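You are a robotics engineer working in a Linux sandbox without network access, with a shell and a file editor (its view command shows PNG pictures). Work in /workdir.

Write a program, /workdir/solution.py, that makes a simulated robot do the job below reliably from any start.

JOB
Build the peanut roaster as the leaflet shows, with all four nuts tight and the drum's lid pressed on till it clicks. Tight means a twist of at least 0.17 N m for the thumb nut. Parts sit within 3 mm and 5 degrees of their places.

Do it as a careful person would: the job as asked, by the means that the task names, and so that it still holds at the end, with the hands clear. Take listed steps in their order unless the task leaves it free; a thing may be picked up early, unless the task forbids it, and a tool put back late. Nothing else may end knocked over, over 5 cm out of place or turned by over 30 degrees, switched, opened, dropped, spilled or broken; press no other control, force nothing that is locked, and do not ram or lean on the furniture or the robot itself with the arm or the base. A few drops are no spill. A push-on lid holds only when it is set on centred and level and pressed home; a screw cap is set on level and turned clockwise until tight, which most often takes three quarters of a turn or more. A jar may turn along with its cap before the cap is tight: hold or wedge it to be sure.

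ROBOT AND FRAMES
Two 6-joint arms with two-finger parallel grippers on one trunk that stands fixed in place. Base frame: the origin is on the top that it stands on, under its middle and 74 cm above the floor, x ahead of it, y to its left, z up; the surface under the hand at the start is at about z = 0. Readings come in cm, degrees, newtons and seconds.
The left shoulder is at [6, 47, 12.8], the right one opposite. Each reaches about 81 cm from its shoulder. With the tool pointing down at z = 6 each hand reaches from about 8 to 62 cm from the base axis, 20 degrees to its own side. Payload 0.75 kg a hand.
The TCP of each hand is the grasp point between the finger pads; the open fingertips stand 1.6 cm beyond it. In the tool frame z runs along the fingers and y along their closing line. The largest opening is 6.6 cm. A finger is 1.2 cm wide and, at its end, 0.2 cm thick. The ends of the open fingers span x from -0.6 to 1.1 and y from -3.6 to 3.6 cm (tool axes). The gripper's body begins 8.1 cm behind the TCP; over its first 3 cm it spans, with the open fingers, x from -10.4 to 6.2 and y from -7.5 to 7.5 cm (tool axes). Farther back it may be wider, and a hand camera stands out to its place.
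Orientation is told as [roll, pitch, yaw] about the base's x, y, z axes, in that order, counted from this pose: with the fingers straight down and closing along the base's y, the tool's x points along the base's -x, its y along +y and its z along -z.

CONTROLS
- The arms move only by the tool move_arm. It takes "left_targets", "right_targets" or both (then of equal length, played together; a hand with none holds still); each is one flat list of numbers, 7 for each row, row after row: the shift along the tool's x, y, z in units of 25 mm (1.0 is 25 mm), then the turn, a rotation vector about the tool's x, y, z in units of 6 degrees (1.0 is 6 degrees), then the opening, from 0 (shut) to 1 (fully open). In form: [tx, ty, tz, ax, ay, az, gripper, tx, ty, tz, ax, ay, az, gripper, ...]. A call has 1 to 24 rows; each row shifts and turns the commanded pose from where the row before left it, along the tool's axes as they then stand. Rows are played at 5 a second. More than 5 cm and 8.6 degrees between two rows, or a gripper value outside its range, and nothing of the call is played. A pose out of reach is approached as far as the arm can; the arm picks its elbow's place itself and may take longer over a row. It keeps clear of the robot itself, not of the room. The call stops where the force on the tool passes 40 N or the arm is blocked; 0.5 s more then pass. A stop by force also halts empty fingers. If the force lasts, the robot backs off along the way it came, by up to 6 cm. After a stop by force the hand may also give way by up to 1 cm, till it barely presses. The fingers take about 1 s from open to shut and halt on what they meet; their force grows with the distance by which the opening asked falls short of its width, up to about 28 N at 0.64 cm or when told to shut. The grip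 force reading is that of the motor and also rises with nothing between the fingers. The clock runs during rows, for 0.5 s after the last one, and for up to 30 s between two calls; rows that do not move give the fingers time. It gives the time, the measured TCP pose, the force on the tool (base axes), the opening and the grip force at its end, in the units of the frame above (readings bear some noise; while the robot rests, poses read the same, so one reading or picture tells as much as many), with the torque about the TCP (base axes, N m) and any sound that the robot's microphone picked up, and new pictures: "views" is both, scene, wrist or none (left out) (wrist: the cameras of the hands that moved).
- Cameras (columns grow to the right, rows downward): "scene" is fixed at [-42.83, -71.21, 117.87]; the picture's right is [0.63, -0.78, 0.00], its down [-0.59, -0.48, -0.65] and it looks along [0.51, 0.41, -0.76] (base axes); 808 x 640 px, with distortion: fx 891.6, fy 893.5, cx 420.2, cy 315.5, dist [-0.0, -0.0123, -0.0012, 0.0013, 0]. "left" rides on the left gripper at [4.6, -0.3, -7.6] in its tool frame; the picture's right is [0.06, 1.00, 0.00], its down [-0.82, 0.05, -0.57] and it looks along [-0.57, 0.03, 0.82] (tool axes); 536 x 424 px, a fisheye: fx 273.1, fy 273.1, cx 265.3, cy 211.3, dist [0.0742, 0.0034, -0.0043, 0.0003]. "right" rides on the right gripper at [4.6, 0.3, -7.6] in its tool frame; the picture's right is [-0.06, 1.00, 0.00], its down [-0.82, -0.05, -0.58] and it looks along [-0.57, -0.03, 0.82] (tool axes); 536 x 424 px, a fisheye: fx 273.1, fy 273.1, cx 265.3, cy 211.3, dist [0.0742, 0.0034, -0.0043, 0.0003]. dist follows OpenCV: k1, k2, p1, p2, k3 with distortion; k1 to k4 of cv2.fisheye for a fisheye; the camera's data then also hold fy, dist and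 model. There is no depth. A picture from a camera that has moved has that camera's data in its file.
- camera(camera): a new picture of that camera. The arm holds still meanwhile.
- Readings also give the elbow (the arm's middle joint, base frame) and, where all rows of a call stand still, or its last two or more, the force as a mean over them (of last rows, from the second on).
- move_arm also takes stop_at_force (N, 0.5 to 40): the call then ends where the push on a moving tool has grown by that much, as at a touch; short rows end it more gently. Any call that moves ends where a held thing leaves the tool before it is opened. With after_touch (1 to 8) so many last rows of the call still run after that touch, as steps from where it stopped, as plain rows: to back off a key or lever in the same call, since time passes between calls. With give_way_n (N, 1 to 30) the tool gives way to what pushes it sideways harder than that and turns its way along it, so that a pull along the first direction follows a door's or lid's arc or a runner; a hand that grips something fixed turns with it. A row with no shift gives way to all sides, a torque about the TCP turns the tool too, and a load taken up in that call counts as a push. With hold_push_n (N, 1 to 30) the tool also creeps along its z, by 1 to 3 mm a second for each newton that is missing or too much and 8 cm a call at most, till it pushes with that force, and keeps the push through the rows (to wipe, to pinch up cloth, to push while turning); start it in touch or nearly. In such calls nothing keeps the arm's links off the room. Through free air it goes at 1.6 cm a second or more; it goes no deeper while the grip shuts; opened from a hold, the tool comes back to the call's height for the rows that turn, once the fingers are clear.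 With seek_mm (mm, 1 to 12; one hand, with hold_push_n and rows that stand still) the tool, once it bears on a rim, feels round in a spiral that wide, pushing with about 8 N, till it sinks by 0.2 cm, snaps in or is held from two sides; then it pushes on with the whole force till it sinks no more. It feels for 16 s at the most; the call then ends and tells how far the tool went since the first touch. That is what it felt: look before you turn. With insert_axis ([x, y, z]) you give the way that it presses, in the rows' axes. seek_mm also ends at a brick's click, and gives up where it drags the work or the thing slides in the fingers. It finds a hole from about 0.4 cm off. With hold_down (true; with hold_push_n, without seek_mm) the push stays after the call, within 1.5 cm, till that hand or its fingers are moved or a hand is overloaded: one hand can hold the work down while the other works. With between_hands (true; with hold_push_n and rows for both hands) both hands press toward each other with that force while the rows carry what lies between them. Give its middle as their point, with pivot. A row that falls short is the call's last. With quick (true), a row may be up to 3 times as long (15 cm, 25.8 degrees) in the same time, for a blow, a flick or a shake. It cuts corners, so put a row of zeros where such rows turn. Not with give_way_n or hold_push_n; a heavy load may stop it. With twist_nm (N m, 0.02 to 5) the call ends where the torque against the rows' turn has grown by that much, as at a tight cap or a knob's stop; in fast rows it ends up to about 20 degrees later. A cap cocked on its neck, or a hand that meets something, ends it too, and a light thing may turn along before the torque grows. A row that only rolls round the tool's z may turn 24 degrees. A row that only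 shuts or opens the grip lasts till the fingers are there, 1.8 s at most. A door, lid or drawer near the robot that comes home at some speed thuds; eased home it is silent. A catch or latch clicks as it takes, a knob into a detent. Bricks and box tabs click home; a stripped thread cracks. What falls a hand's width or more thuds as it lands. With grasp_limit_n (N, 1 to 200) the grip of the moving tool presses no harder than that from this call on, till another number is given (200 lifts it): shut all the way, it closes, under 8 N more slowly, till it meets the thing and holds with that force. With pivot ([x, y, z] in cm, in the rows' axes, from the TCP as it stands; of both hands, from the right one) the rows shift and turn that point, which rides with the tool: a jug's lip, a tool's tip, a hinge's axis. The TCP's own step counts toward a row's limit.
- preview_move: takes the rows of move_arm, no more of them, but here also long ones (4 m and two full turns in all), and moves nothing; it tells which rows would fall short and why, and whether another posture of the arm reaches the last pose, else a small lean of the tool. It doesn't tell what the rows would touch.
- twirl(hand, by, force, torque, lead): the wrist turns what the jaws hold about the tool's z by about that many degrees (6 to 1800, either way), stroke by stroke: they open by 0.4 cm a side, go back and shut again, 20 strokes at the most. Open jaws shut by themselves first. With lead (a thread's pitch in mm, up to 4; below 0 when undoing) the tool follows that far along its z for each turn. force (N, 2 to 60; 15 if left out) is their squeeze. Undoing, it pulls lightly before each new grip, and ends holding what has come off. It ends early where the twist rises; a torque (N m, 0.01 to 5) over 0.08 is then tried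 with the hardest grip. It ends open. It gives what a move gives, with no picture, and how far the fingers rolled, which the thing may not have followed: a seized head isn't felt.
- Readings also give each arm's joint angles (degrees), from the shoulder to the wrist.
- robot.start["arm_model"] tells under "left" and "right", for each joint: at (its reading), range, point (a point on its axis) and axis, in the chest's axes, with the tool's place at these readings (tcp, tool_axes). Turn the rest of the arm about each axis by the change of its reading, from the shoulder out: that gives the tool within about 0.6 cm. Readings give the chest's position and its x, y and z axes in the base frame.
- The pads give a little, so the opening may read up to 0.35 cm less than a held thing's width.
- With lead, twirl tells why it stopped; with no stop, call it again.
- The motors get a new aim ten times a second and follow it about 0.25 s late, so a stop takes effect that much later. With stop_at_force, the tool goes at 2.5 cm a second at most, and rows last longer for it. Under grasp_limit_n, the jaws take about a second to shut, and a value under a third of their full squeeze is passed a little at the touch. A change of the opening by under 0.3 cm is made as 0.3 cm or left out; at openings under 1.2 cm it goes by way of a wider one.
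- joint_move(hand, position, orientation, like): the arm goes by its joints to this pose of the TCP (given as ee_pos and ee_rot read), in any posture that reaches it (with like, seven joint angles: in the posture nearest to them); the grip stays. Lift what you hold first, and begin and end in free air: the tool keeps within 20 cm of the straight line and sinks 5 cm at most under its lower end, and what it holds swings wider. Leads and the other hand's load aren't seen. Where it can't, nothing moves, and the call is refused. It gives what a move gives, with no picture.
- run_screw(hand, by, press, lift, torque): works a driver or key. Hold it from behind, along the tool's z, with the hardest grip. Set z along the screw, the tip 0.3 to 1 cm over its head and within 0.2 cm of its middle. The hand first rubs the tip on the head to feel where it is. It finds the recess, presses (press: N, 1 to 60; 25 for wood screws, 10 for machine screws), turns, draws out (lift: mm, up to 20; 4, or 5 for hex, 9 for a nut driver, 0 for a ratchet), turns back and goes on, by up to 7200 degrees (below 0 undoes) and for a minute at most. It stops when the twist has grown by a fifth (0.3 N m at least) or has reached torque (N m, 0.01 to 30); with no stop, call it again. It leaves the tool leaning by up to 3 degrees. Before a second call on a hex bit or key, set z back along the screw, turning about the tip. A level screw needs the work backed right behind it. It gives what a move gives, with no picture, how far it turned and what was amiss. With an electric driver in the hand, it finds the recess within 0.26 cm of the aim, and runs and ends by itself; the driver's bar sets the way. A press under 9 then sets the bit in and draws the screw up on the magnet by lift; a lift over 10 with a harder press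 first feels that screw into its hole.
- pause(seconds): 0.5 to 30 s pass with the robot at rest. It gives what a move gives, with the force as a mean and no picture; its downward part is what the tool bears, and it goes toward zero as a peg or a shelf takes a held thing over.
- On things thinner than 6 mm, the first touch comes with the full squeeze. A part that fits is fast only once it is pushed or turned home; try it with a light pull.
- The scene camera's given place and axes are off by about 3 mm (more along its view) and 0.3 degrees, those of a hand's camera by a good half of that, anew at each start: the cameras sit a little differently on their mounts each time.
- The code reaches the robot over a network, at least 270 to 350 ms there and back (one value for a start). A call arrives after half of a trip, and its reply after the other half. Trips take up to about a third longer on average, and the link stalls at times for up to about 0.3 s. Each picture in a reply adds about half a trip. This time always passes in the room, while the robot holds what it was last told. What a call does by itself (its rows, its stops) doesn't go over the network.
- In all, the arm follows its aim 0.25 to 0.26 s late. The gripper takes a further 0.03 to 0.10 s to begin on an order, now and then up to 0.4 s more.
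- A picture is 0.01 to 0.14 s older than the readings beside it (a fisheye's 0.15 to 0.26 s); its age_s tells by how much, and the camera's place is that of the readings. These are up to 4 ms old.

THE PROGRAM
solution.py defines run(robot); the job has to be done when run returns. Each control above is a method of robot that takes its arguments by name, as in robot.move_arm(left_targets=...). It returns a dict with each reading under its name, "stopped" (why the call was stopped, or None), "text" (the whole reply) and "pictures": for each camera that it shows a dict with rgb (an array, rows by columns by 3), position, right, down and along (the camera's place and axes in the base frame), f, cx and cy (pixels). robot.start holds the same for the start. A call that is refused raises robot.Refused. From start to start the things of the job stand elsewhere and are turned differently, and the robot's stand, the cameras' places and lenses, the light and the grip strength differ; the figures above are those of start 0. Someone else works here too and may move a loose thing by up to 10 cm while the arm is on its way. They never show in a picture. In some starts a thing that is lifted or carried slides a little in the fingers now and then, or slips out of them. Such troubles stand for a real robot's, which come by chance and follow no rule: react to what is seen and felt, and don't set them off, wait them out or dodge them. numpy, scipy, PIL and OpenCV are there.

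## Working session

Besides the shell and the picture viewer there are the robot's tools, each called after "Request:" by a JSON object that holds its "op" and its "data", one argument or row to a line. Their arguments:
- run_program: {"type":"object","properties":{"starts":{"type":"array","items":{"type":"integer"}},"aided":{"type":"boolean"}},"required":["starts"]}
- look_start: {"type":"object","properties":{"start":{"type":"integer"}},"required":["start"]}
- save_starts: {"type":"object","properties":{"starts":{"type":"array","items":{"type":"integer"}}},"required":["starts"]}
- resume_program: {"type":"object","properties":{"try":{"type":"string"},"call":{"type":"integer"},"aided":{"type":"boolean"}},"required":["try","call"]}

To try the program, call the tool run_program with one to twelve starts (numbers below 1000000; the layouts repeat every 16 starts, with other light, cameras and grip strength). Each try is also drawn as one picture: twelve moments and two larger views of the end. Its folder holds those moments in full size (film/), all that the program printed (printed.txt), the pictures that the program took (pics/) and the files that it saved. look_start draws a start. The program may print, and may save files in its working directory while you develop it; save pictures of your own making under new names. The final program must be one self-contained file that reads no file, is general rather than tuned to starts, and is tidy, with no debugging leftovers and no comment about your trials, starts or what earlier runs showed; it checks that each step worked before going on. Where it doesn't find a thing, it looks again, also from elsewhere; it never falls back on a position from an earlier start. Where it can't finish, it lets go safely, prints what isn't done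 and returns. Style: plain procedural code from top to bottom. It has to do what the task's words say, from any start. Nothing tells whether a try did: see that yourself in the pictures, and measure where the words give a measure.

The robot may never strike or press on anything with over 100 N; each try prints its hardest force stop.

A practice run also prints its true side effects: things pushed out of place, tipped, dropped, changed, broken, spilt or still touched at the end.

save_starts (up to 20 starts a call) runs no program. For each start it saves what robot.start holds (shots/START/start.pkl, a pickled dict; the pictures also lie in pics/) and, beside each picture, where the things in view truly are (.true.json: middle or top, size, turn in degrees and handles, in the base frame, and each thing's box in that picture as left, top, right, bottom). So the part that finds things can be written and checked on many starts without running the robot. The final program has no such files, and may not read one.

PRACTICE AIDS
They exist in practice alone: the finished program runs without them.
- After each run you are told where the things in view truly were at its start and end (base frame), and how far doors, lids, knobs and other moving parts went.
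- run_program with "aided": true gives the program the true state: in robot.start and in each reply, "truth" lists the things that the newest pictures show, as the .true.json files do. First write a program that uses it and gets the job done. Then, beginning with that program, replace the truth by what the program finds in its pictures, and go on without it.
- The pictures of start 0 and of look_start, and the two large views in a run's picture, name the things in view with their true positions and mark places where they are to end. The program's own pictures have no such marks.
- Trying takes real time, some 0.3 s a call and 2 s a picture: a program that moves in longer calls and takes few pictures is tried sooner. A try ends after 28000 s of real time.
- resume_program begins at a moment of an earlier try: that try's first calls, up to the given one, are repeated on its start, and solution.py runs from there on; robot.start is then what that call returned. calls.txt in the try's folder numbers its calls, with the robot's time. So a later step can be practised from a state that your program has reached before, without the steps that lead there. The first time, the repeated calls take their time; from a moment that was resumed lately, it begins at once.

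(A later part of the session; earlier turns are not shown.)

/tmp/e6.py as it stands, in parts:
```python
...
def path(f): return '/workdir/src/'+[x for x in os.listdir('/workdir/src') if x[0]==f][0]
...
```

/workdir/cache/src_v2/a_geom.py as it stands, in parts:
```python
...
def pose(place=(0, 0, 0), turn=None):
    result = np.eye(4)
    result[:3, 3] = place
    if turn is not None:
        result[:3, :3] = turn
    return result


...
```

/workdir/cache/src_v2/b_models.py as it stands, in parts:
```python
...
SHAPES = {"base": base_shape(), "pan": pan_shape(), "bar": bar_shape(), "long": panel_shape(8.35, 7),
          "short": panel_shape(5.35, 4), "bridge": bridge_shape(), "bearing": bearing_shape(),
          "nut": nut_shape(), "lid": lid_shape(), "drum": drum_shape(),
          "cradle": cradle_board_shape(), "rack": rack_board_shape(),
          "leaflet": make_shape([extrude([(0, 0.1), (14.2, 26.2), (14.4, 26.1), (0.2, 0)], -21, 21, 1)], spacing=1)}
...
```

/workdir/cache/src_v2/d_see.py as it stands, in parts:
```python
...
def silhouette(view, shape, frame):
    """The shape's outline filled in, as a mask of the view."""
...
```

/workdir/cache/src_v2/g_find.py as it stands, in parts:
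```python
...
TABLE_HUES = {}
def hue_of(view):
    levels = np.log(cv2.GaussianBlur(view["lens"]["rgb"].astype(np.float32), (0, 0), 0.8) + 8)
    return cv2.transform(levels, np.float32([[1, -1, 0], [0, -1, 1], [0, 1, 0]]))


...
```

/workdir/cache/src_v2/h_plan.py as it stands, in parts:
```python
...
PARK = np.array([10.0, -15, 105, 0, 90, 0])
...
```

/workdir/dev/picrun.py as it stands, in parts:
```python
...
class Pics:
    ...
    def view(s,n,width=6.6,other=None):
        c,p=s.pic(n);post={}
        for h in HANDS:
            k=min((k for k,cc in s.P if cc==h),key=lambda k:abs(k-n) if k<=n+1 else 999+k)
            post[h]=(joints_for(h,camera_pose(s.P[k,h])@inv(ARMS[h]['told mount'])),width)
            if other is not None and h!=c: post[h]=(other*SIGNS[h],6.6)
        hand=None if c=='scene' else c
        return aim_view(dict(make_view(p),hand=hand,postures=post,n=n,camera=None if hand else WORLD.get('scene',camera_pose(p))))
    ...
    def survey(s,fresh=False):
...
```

View /workdir/viz/b78.png

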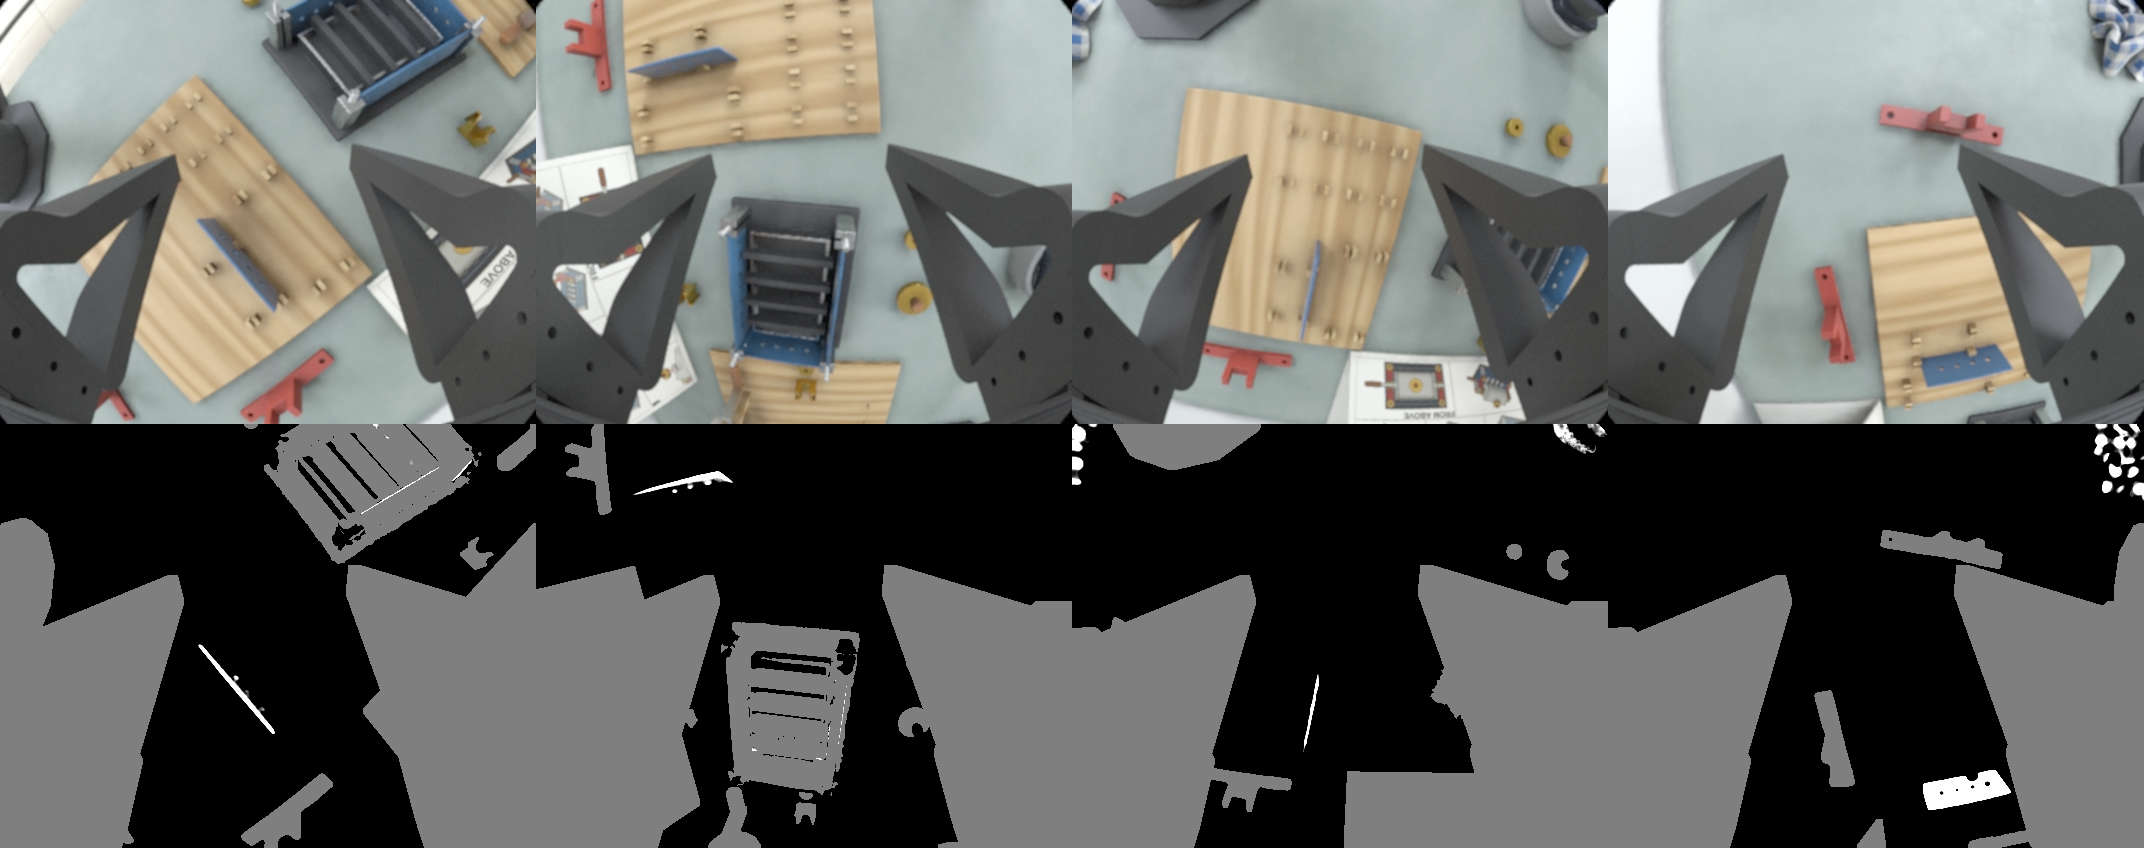

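```bash
cd /workdir && cat > /tmp/blur.py <<'EOF'
import glob,cv2,numpy as np,os
def sigma(rgb):
    g=np.sqrt(rgb.astype(np.float32)/255+0.02).mean(2)
    def mag(s):
        t=cv2.GaussianBlur(g,(0,0),s);return np.hypot(cv2.Sobel(t,-1,1,0),cv2.Sobel(t,-1,0,1))/8
    a,b=mag(0.6),mag(2.0)
    m=(a>=cv2.dilate(a,np.ones((3,3)))*0.93)&(b>np.percentile(b,95))
    noise=1.48*np.median(np.abs(g-cv2.GaussianBlur(g,(0,0),1.5)))
    return np.median(a[m]/b[m]),np.median(a[m]),noise*100,np.median(g)
for d in sorted(glob.glob('runs/03[12]_*'))+sorted(glob.glob('shots/*'),key=lambda s:int(s[6:]))[:17]:
    print(os.path.basename(d).ljust(12),'  |  '.join('%s ratio %.2f slope %.3f noise %.2f lvl %.2f'%(c[0],*sigma(cv2.imread(f'{d}/pics/000_{c}.png'))) for c in('left','right','scene')))
EOF
python /tmp/blur.py; cat > /tmp/c78.py <<'EOF'
exec(open('/workdir/dev/picrun.py').read())
P=Pics('032_start78');P.survey()
F=pose([42.5,-25.5,1])
for n in (390,383,381,375,385,394):
    v=P.view(n,other=PARK);m=cv2.erode(silhouette(v,SHAPES['short'],F),np.ones((5,5)))>0
    if m.sum(): h=(hue_of(v)-TABLE_HUES['right'])[m];print(n,m.sum(),np.percentile(h,[15,50,85],axis=0).T.ravel())
EOF
python /tmp/c78.py
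```

```text
031_start64  l ratio 1.78 slope 0.085 noise 0.38 lvl 0.67  |  r ratio 2.06 slope 0.122 noise 0.30 lvl 0.72  |  s ratio 2.15 slope 0.091 noise 0.52 lvl 0.73
031_start65  l ratio 2.10 slope 0.139 noise 0.49 lvl 0.69  |  r ratio 2.15 slope 0.131 noise 0.59 lvl 0.72  |  s ratio 2.48 slope 0.119 noise 0.77 lvl 0.72
031_start66  l ratio 1.86 slope 0.101 noise 0.67 lvl 0.60  |  r ratio 2.15 slope 0.133 noise 0.77 lvl 0.70  |  s ratio 2.28 slope 0.102 noise 0.42 lvl 0.80
031_start67  l ratio 2.15 slope 0.107 noise 0.51 lvl 0.69  |  r ratio 1.99 slope 0.118 noise 0.36 lvl 0.74  |  s ratio 2.27 slope 0.109 noise 0.63 lvl 0.72
031_start68  l ratio 2.00 slope 0.112 noise 0.29 lvl 0.69  |  r ratio 2.07 slope 0.130 noise 0.39 lvl 0.76  |  s ratio 2.45 slope 0.108 noise 0.51 lvl 0.75
031_start69  l ratio 2.07 slope 0.122 noise 0.73 lvl 0.60  |  r ratio 2.25 slope 0.138 noise 0.29 lvl 0.70  |  s ratio 2.14 slope 0.096 noise 0.53 lvl 0.70
031_start70  l ratio 2.00 slope 0.128 noise 0.70 lvl 0.67  |  r ratio 2.14 slope 0.135 noise 0.43 lvl 0.74  |  s ratio 2.46 slope 0.133 noise 0.77 lvl 0.75
031_start71  l ratio 2.44 slope 0.186 noise 0.44 lvl 0.63  |  r ratio 2.02 slope 0.125 noise 0.60 lvl 0.72  |  s ratio 2.19 slope 0.108 noise 0.60 lvl 0.72
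031_start72  l ratio 2.26 slope 0.136 noise 0.86 lvl 0.62  |  r ratio 2.02 slope 0.119 noise 0.75 lvl 0.66  |  s ratio 2.37 slope 0.102 noise 0.45 lvl 0.74
031_start73  l ratio 2.22 slope 0.132 noise 0.27 lvl 0.67  |  r ratio 2.17 slope 0.138 noise 0.47 lvl 0.86  |  s ratio 2.16 slope 0.101 noise 0.27 lvl 0.77
032_start74  l ratio 1.93 slope 0.120 noise 0.35 lvl 0.76  |  r ratio 1.75 slope 0.117 noise 0.27 lvl 0.83  |  s ratio 2.40 slope 0.133 noise 0.34 lvl 0.78
032_start75  l ratio 2.41 slope 0.156 noise 0.73 lvl 0.69  |  r ratio 1.96 slope 0.130 noise 0.70 lvl 0.75  |  s ratio 2.30 slope 0.107 noise 0.59 lvl 0.79
032_start76  l ratio 2.09 slope 0.113 noise 0.32 lvl 0.67  |  r ratio 1.80 slope 0.096 noise 0.43 lvl 0.72  |  s ratio 2.48 slope 0.106 noise 0.31 lvl 0.69
032_start77  l ratio 1.81 slope 0.086 noise 0.35 lvl 0.61  |  r ratio 2.07 slope 0.119 noise 0.54 lvl 0.79  |  s ratio 2.21 slope 0.097 noise 0.48 lvl 0.71
032_start78  l ratio 1.78 slope 0.107 noise 0.40 lvl 0.67  |  r ratio 1.69 slope 0.107 noise 0.29 lvl 0.78  |  s ratio 2.49 slope 0.112 noise 0.65 lvl 0.69
032_start79  l ratio 2.33 slope 0.123 noise 0.26 lvl 0.61  |  r ratio 2.01 slope 0.118 noise 0.25 lvl 0.72  |  s ratio 2.48 slope 0.118 noise 0.36 lvl 0.73
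032_start80  l ratio 2.19 slope 0.122 noise 0.78 lvl 0.69  |  r ratio 1.97 slope 0.111 noise 0.31 lvl 0.76  |  s ratio 2.16 slope 0.106 noise 0.60 lvl 0.74
032_start81  l ratio 2.19 slope 0.140 noise 0.98 lvl 0.64  |  r ratio 2.02 slope 0.119 noise 0.80 lvl 0.66  |  s ratio 2.11 slope 0.083 noise 0.43 lvl 0.66
032_start82  l ratio 2.37 slope 0.143 noise 0.49 lvl 0.58  |  r ratio 2.06 slope 0.125 noise 0.43 lvl 0.67  |  s ratio 2.54 slope 0.114 noise 0.28 lvl 0.72
032_start83  l ratio 2.10 slope 0.103 noise 0.24 lvl 0.70  |  r ratio 2.15 slope 0.129 noise 0.60 lvl 0.79  |  s ratio 2.28 slope 0.102 noise 0.40 lvl 0.75
0            l ratio 2.23 slope 0.106 noise 0.64 lvl 0.63  |  r ratio 2.16 slope 0.123 noise 0.39 lvl 0.71  |  s ratio 2.44 slope 0.112 noise 0.27 lvl 0.70
1            l ratio 2.05 slope 0.118 noise 0.49 lvl 0.59  |  r ratio 1.99 slope 0.123 noise 0.48 lvl 0.69  |  s ratio 2.14 slope 0.092 noise 0.23 lvl 0.72
2            l ratio 2.26 slope 0.136 noise 0.46 lvl 0.61  |  r ratio 2.24 slope 0.137 noise 0.50 lvl 0.61  |  s ratio 2.31 slope 0.098 noise 0.28 lvl 0.69
3            l ratio 1.85 slope 0.089 noise 0.42 lvl 0.66  |  r ratio 1.96 slope 0.108 noise 0.27 lvl 0.75  |  s ratio 2.18 slope 0.113 noise 0.37 lvl 0.78
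4            l ratio 2.08 slope 0.142 noise 0.59 lvl 0.76  |  r ratio 2.23 slope 0.154 noise 0.80 lvl 0.77  |  s ratio 2.43 slope 0.108 noise 0.63 lvl 0.83
5            l ratio 1.94 slope 0.117 noise 0.45 lvl 0.67  |  r ratio 2.24 slope 0.150 noise 0.54 lvl 0.73  |  s ratio 2.22 slope 0.092 noise 0.25 lvl 0.76
6            l ratio 2.23 slope 0.123 noise 0.51 lvl 0.67  |  r ratio 2.08 slope 0.112 noise 0.72 lvl 0.70  |  s ratio 2.17 slope 0.104 noise 0.54 lvl 0.67
7            l ratio 2.20 slope 0.122 noise 0.43 lvl 0.67  |  r ratio 2.01 slope 0.124 noise 0.27 lvl 0.75  |  s ratio 2.37 slope 0.118 noise 0.38 lvl 0.69
8            l ratio 2.35 slope 0.167 noise 0.60 lvl 0.72  |  r ratio 2.17 slope 0.146 noise 0.62 lvl 0.74  |  s ratio 2.12 slope 0.107 noise 0.50 lvl 0.75
9            l ratio 1.98 slope 0.122 noise 0.69 lvl 0.79  |  r ratio 1.78 slope 0.104 noise 0.48 lvl 0.72  |  s ratio 2.12 slope 0.098 noise 0.25 lvl 0.77
10           l ratio 1.93 slope 0.107 noise 0.24 lvl 0.71  |  r ratio 2.15 slope 0.134 noise 0.36 lvl 0.74  |  s ratio 2.30 slope 0.107 noise 0.39 lvl 0.78
11           l ratio 2.32 slope 0.141 noise 0.56 lvl 0.66  |  r ratio 2.03 slope 0.118 noise 0.49 lvl 0.69  |  s ratio 2.47 slope 0.120 noise 0.44 lvl 0.69
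12           l ratio 1.95 slope 0.122 noise 0.66 lvl 0.68  |  r ratio 2.38 slope 0.148 noise 0.36 lvl 0.76  |  s ratio 2.33 slope 0.101 noise 0.32 lvl 0.70
13           l ratio 2.18 slope 0.118 noise 0.66 lvl 0.69  |  r ratio 2.33 slope 0.136 noise 0.38 lvl 0.70  |  s ratio 2.30 slope 0.101 noise 0.66 lvl 0.76
14           l ratio 1.80 slope 0.104 noise 0.49 lvl 0.77  |  r ratio 2.12 slope 0.132 noise 0.34 lvl 0.79  |  s ratio 2.12 slope 0.101 noise 0.41 lvl 0.77
15           l ratio 1.81 slope 0.098 noise 0.45 lvl 0.66  |  r ratio 2.22 slope 0.121 noise 0.53 lvl 0.72  |  s ratio 2.54 slope 0.108 noise 0.29 lvl 0.74
32           l ratio 2.13 slope 0.112 noise 0.30 lvl 0.70  |  r ratio 1.89 slope 0.122 noise 0.83 lvl 0.75  |  s ratio 2.46 slope 0.116 noise 0.43 lvl 0.81
390 1312 [-0.04  0.07  0.14  0.06  0.13  0.23 -0.91 -0.8  -0.67]
383 1885 [ 0.01  0.09  0.11  0.01  0.02  0.16 -1.41 -1.37 -0.71]
381 89 [-0.04 -0.02  0.03  0.17  0.22  0.24 -0.33 -0.3  -0.26]
375 1698 [-0.25 -0.22 -0.09  0.27  0.33  0.34 -1.   -0.85 -0.79]
385 1162 [ 0.    0.08  0.18 -0.01  0.1   0.18 -0.9  -0.77 -0.66]
394 676 [-0.03  0.04  0.15  0.03  0.15  0.21 -1.   -0.9  -0.77]
```

Request:
{"op": "save_starts", "data": {
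  "starts": [64,65,66,67,68,69,70,71,72,73,75,76,77,79,80,83]
}}

```text
shots/64: start.pkl, pics/000_scene.true.json, pics/000_right.true.json, pics/000_left.true.json
shots/65: start.pkl, pics/000_scene.true.json, pics/000_right.true.json, pics/000_left.true.json
shots/66: start.pkl, pics/000_scene.true.json, pics/000_right.true.json, pics/000_left.true.json
shots/67: start.pkl, pics/000_scene.true.json, pics/000_right.true.json, pics/000_left.true.json
shots/68: start.pkl, pics/000_scene.true.json, pics/000_right.true.json, pics/000_left.true.json
shots/69: start.pkl, pics/000_scene.true.json, pics/000_right.true.json, pics/000_left.true.json
shots/70: start.pkl, pics/000_scene.true.json, pics/000_right.true.json, pics/000_left.true.json
shots/71: start.pkl, pics/000_scene.true.json, pics/000_right.true.json, pics/000_left.true.json
shots/72: start.pkl, pics/000_scene.true.json, pics/000_right.true.json, pics/000_left.true.json
shots/73: start.pkl, pics/000_scene.true.json, pics/000_right.true.json, pics/000_left.true.json
shots/75: start.pkl, pics/000_scene.true.json, pics/000_right.true.json, pics/000_left.true.json
shots/76: start.pkl, pics/000_scene.true.json, pics/000_right.true.json, pics/000_left.true.json
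shots/77: start.pkl, pics/000_scene.true.json, pics/000_right.true.json, pics/000_left.true.json
shots/79: start.pkl, pics/000_scene.true.json, pics/000_right.true.json, pics/000_left.true.json
shots/80: start.pkl, pics/000_scene.true.json, pics/000_right.true.json, pics/000_left.true.json
shots/83: start.pkl, pics/000_scene.true.json, pics/000_right.true.json, pics/000_left.true.json
```

```bash
cd /workdir && for s in 81 82 83; do echo "== $s"; grep -v "move_arm\|camera" runs/032_start$s/calls.txt | tr '\n' ';'; echo; done; sed -n '1,/^def the_drum/p' src/k_build.py; cat runs/032_start82/pics/049_scene.json | head -40 | tr -d '\n '
```

```text
== 81
1056 1796.9 s joint_move;1153 1988.1 s pause;
== 82
858 1442.5 s joint_move;874 1468.8 s joint_move;1199 2044.0 s pause;
== 83
1084 1905.8 s pause;


# ---------------------------------------------------------------- the nuts

NUT_UP, NUT_DOWN, PITCH = 7.6, 6.98, 0.1
NUT_OPEN, NUT_LIGHT = 3.3, 2.0
TIGHT = 0.3
ROLL = np.array([0, 0, 0, 0, 0, 1.0])


def work_wrist(hand, steps):
    """Send the hand through pairs of a change of its joint aims and an opening; raises Trouble at a stop."""
    arm, rows = ARMS[hand], []
    for change, opening in steps:
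        rows += [*np.round(pose_step(inv(tool_at(hand, arm["aim"])) @ tool_at(hand, arm["aim"] + change)) / ROW_UNITS, 7), opening / OPEN]
        arm.update(aim=arm["aim"] + change, opening=opening)
    if call("move_arm", views="none", **{hand + "_targets": [float(number) for number in rows]})["stopped"]:
        lose_aim(hand)
        raise Trouble("the %s hand was stopped at a nut" % hand)


def twist_now(hand):
    """The torque against a clockwise turn, in N m."""
    return ROBOT["reply"][hand + "_ft_torque"][2]


def turning_grasp(nut):
    """The hand and the tool pose that can best turn the nut, with the fingers closing across the bridge."""
    over = pose(nut["pose"][:3, 3] + 2.2 * UP) @ spin(z=heading(base()["pose"][:3, 0]))
    choices = [(hand, over @ spin(z=yaw) @ pose(turn=DOWN) @ shift(x=-0.2)) for hand in HANDS for yaw in (90, -90)]

    def effort(choice):
        tools = np.array([choice[1] @ spin(z=side * 45) for side in (-1, 1)])
        return strain(choice[0], tools).sum()

    return min(choices, key=effort)


def centre_on(hand, nut, height):
    """Look at the nut between the open fingers, and lean the wrist till the pads face its middle."""
    for _ in range(4):
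        nut["pose"] = shift(z=height - nut["pose"][2, 3]) @ nut["pose"]
        if not look_at_part(hand, nut, [0.3, 0.3, 0.02, 1, 1, 1], 0.5):
            raise Trouble("the nut is not between the fingers")
        tool, turn = tool_now(hand), np.zeros(6)
        target = pose(nut["pose"][:3, 3] + 2.0 * UP - 0.25 * tool[:3, 0], tool[:3, :3])
        miss = miss_from(target, tool)[:3]
        state(hand, nut, "c")
        if norm(miss) > 1.2 or angle_between(tool[:3, 2], -UP) > 6:
            raise Trouble("the hand has strayed from the nut")
        miss[2] *= abs(miss[2]) > 0.15
        if norm(miss) < 0.13:
            return
        turn[[1, 3, 4]] = np.linalg.solve(joint_effects(hand, target, np.eye(4))[:3, [1, 3, 4]], -0.8 * miss)
        work_wrist(hand, [(turn / 2, NUT_OPEN)] * 2)


def light_stroke(hand):
    """Turn the nut a quarter with a light grip; gives the wrist's roll and the twist at the end."""
    work_wrist(hand, [(-22.5 * ROLL, NUT_OPEN)] * 2 + [(0, NUT_LIGHT)] + [(22.5 * ROLL, NUT_LIGHT)] * 4)
    return 45, twist_now(hand)


def firm_stroke(hand):
    """Turn the nut in small steps with the hardest grip, no farther than till it is tight; gives the wrist's roll and the highest twist."""
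    work_wrist(hand, [(-20 * ROLL, NUT_OPEN)] * 2 + [(0, 0)])
    if width_now(hand) < 1.8:
        raise Trouble("the fingers missed the nut")
    roll, twists = -40, [0]
    while roll < (30 if twists[-1] < 0.15 else 44) and twists[-1] < TIGHT:
        step = 15 if twists[-1] < 0.1 else 7 if twists[-1] < 0.2 else 4
        work_wrist(hand, [(step * ROLL, 0)])
        roll, twists = roll + step, twists + [twist_now(hand)]
    note("  firm", roll, np.array(twists), width_now(hand), ROBOT["heard"])
    return roll, max(twists)


def screw_down(hand, nut, height):
    """Run the nut down from this height and draw it tight; gives the twist once two firm strokes in a row have found it so."""
    roll, twist, tight = 0, 0, 0
    for stroke in range(48):
        firm = height < NUT_DOWN + 0.9 * PITCH or twist > 0.15
        work_wrist(hand, [(0, NUT_OPEN)] * 2 + [(-roll / 3 * ROLL, NUT_OPEN)] * 3)
        if firm or stroke % 3 == 0:
            centre_on(hand, nut, height)
        roll, twist = firm_stroke(hand) if firm else light_stroke(hand)
        height, tight = max(height - PITCH / 4, NUT_DOWN), tight + 1 if firm and twist > 0.25 else 0
        if tight == 2:
            return twist
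    return None


def state(hand, nut, tag):
    r = ROBOT["reply"]
    note(tag, apply(inv(tool_now(hand)), nut["pose"][:3, 3])[:2], tool_now(hand)[2, 3] - 1.5, "lead", (ARMS[hand]["aim"] - read_joints(hand))[5], "Tz", r[hand + "_ft_torque"][2], "w", width_now(hand), r[hand + "_finger_force"],
         [(t["foot_top_z"][0], t["yaw"]) for t in r.get("truth") or [] if "nut" in t["name"] and norm(t["centre"] - nut["pose"][:3, 3]) < 3], [(t["centre"][:2], t["yaw"]) for t in r.get("truth") or [] if "base" in t["name"]], [l for l in r["text"].split("\n") if "heard" in l])


def measure_nut(nut, views):
    """Find how high the nut sits on its stud."""
    nut.pop("seat", None)
    register(views, [(SHAPES["nut"], nut["pose"])])
    starts = [base()["pose"] @ shift(*nut["meant"][:2, 3], height) for height in (NUT_DOWN, 7.3, NUT_UP)]
    fit = max((refit(views, nut, (0.08, 0.08, 0.3, 1, 1, 1), start) for start in starts), key=lambda fit: fit["score"])
    note("NUT HEIGHT", fit["pose"][2, 3], fit["score"])
    if fit["score"] < 0.25:
        mark_lost(nut)
        raise Trouble("the nut is not on its stud")
    nut.update(pose=fit["pose"], seat=inv(base()["pose"]) @ fit["pose"], height=np.clip(fit["pose"][2, 3] - 0.1, NUT_DOWN, NUT_UP))


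def tighten(nut):
    """Screw a nut that sits on its stud tight, and see that it has gone down."""
    hand, tool = turning_grasp(nut)
    make_way(hand, [joints_to(hand, tool)])
    ARMS[hand]["opening"] = NUT_OPEN
    travel(hand, joints_to(hand, shift(z=4.5) @ tool))
    try:
        if not reach_for(hand, nut, {"frame": inv(nut["pose"]) @ tool}, 3 * UP):
            raise Trouble("the fingers did not get round the nut")
        twist = screw_down(hand, nut, nut.pop("height", NUT_UP))
    finally:
        set_fingers(hand, NUT_OPEN)
        rise(hand, 6)
        measure_nut(nut, both_views())
    if nut["seat"][2, 3] > NUT_DOWN + 0.3:
        measure_nut(nut, close_views(nut))
    if nut["seat"][2, 3] > NUT_UP - 0.15:
        mark_lost(nut)
        nut.update(doubts=2, height=NUT_UP)
        raise Trouble("the nut has not taken the thread")
    if not twist or nut["seat"][2, 3] > NUT_DOWN + 0.36:
        raise Trouble("the nut is not yet tight")
    print("A nut is down and tight, at %.2f N m." % twist)


# ---------------------------------------------------------------- the lid

LID_SEAT = shift(z=5.15)


def has_snapped():
    return "snap" in ROBOT["heard"] or "click" in ROBOT["heard"]


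def press_lid(hand, target):
    """Press the lid on, harder and harder, while keeping it over the axle; tells whether it snapped in."""
    drift = np.zeros(2)
    for depth in np.arange(0.5, 4.6, 0.4):
        pressed = move(hand, [joints_to(hand, tool_for(hand, target @ shift(*-drift, -depth)))], 0.4)
        note("  press", depth, offset(hand, target), force_now(hand), ROBOT["heard"], drum_truth())
        if has_snapped() or not pressed or norm(force_now(hand)) > 35:
            break
        drift = np.clip(drift + 0.8 * offset(hand, target)[:2], -1, 1)
    move(hand, [joints_to(hand, tool_for(hand, shift(z=-0.2) @ target))], 0.8)
    if has_snapped():
        roll_upright(hand, 30)
    return has_snapped()


def drum_truth():
    T = {t["name"]: t for t in ROBOT["reply"].get("truth") or []}
    d, b = T.get("roasting drum"), T.get("roaster base")
    return [d["tilt"], round(float(spin(z=b["yaw"])[:3, 0] @ np.subtract(d["centre"], b["centre"]) - 3.1), 2)] if d and b else []


def the_drum():cat: runs/032_start82/pics/049_scene.json: No such file or directory
```

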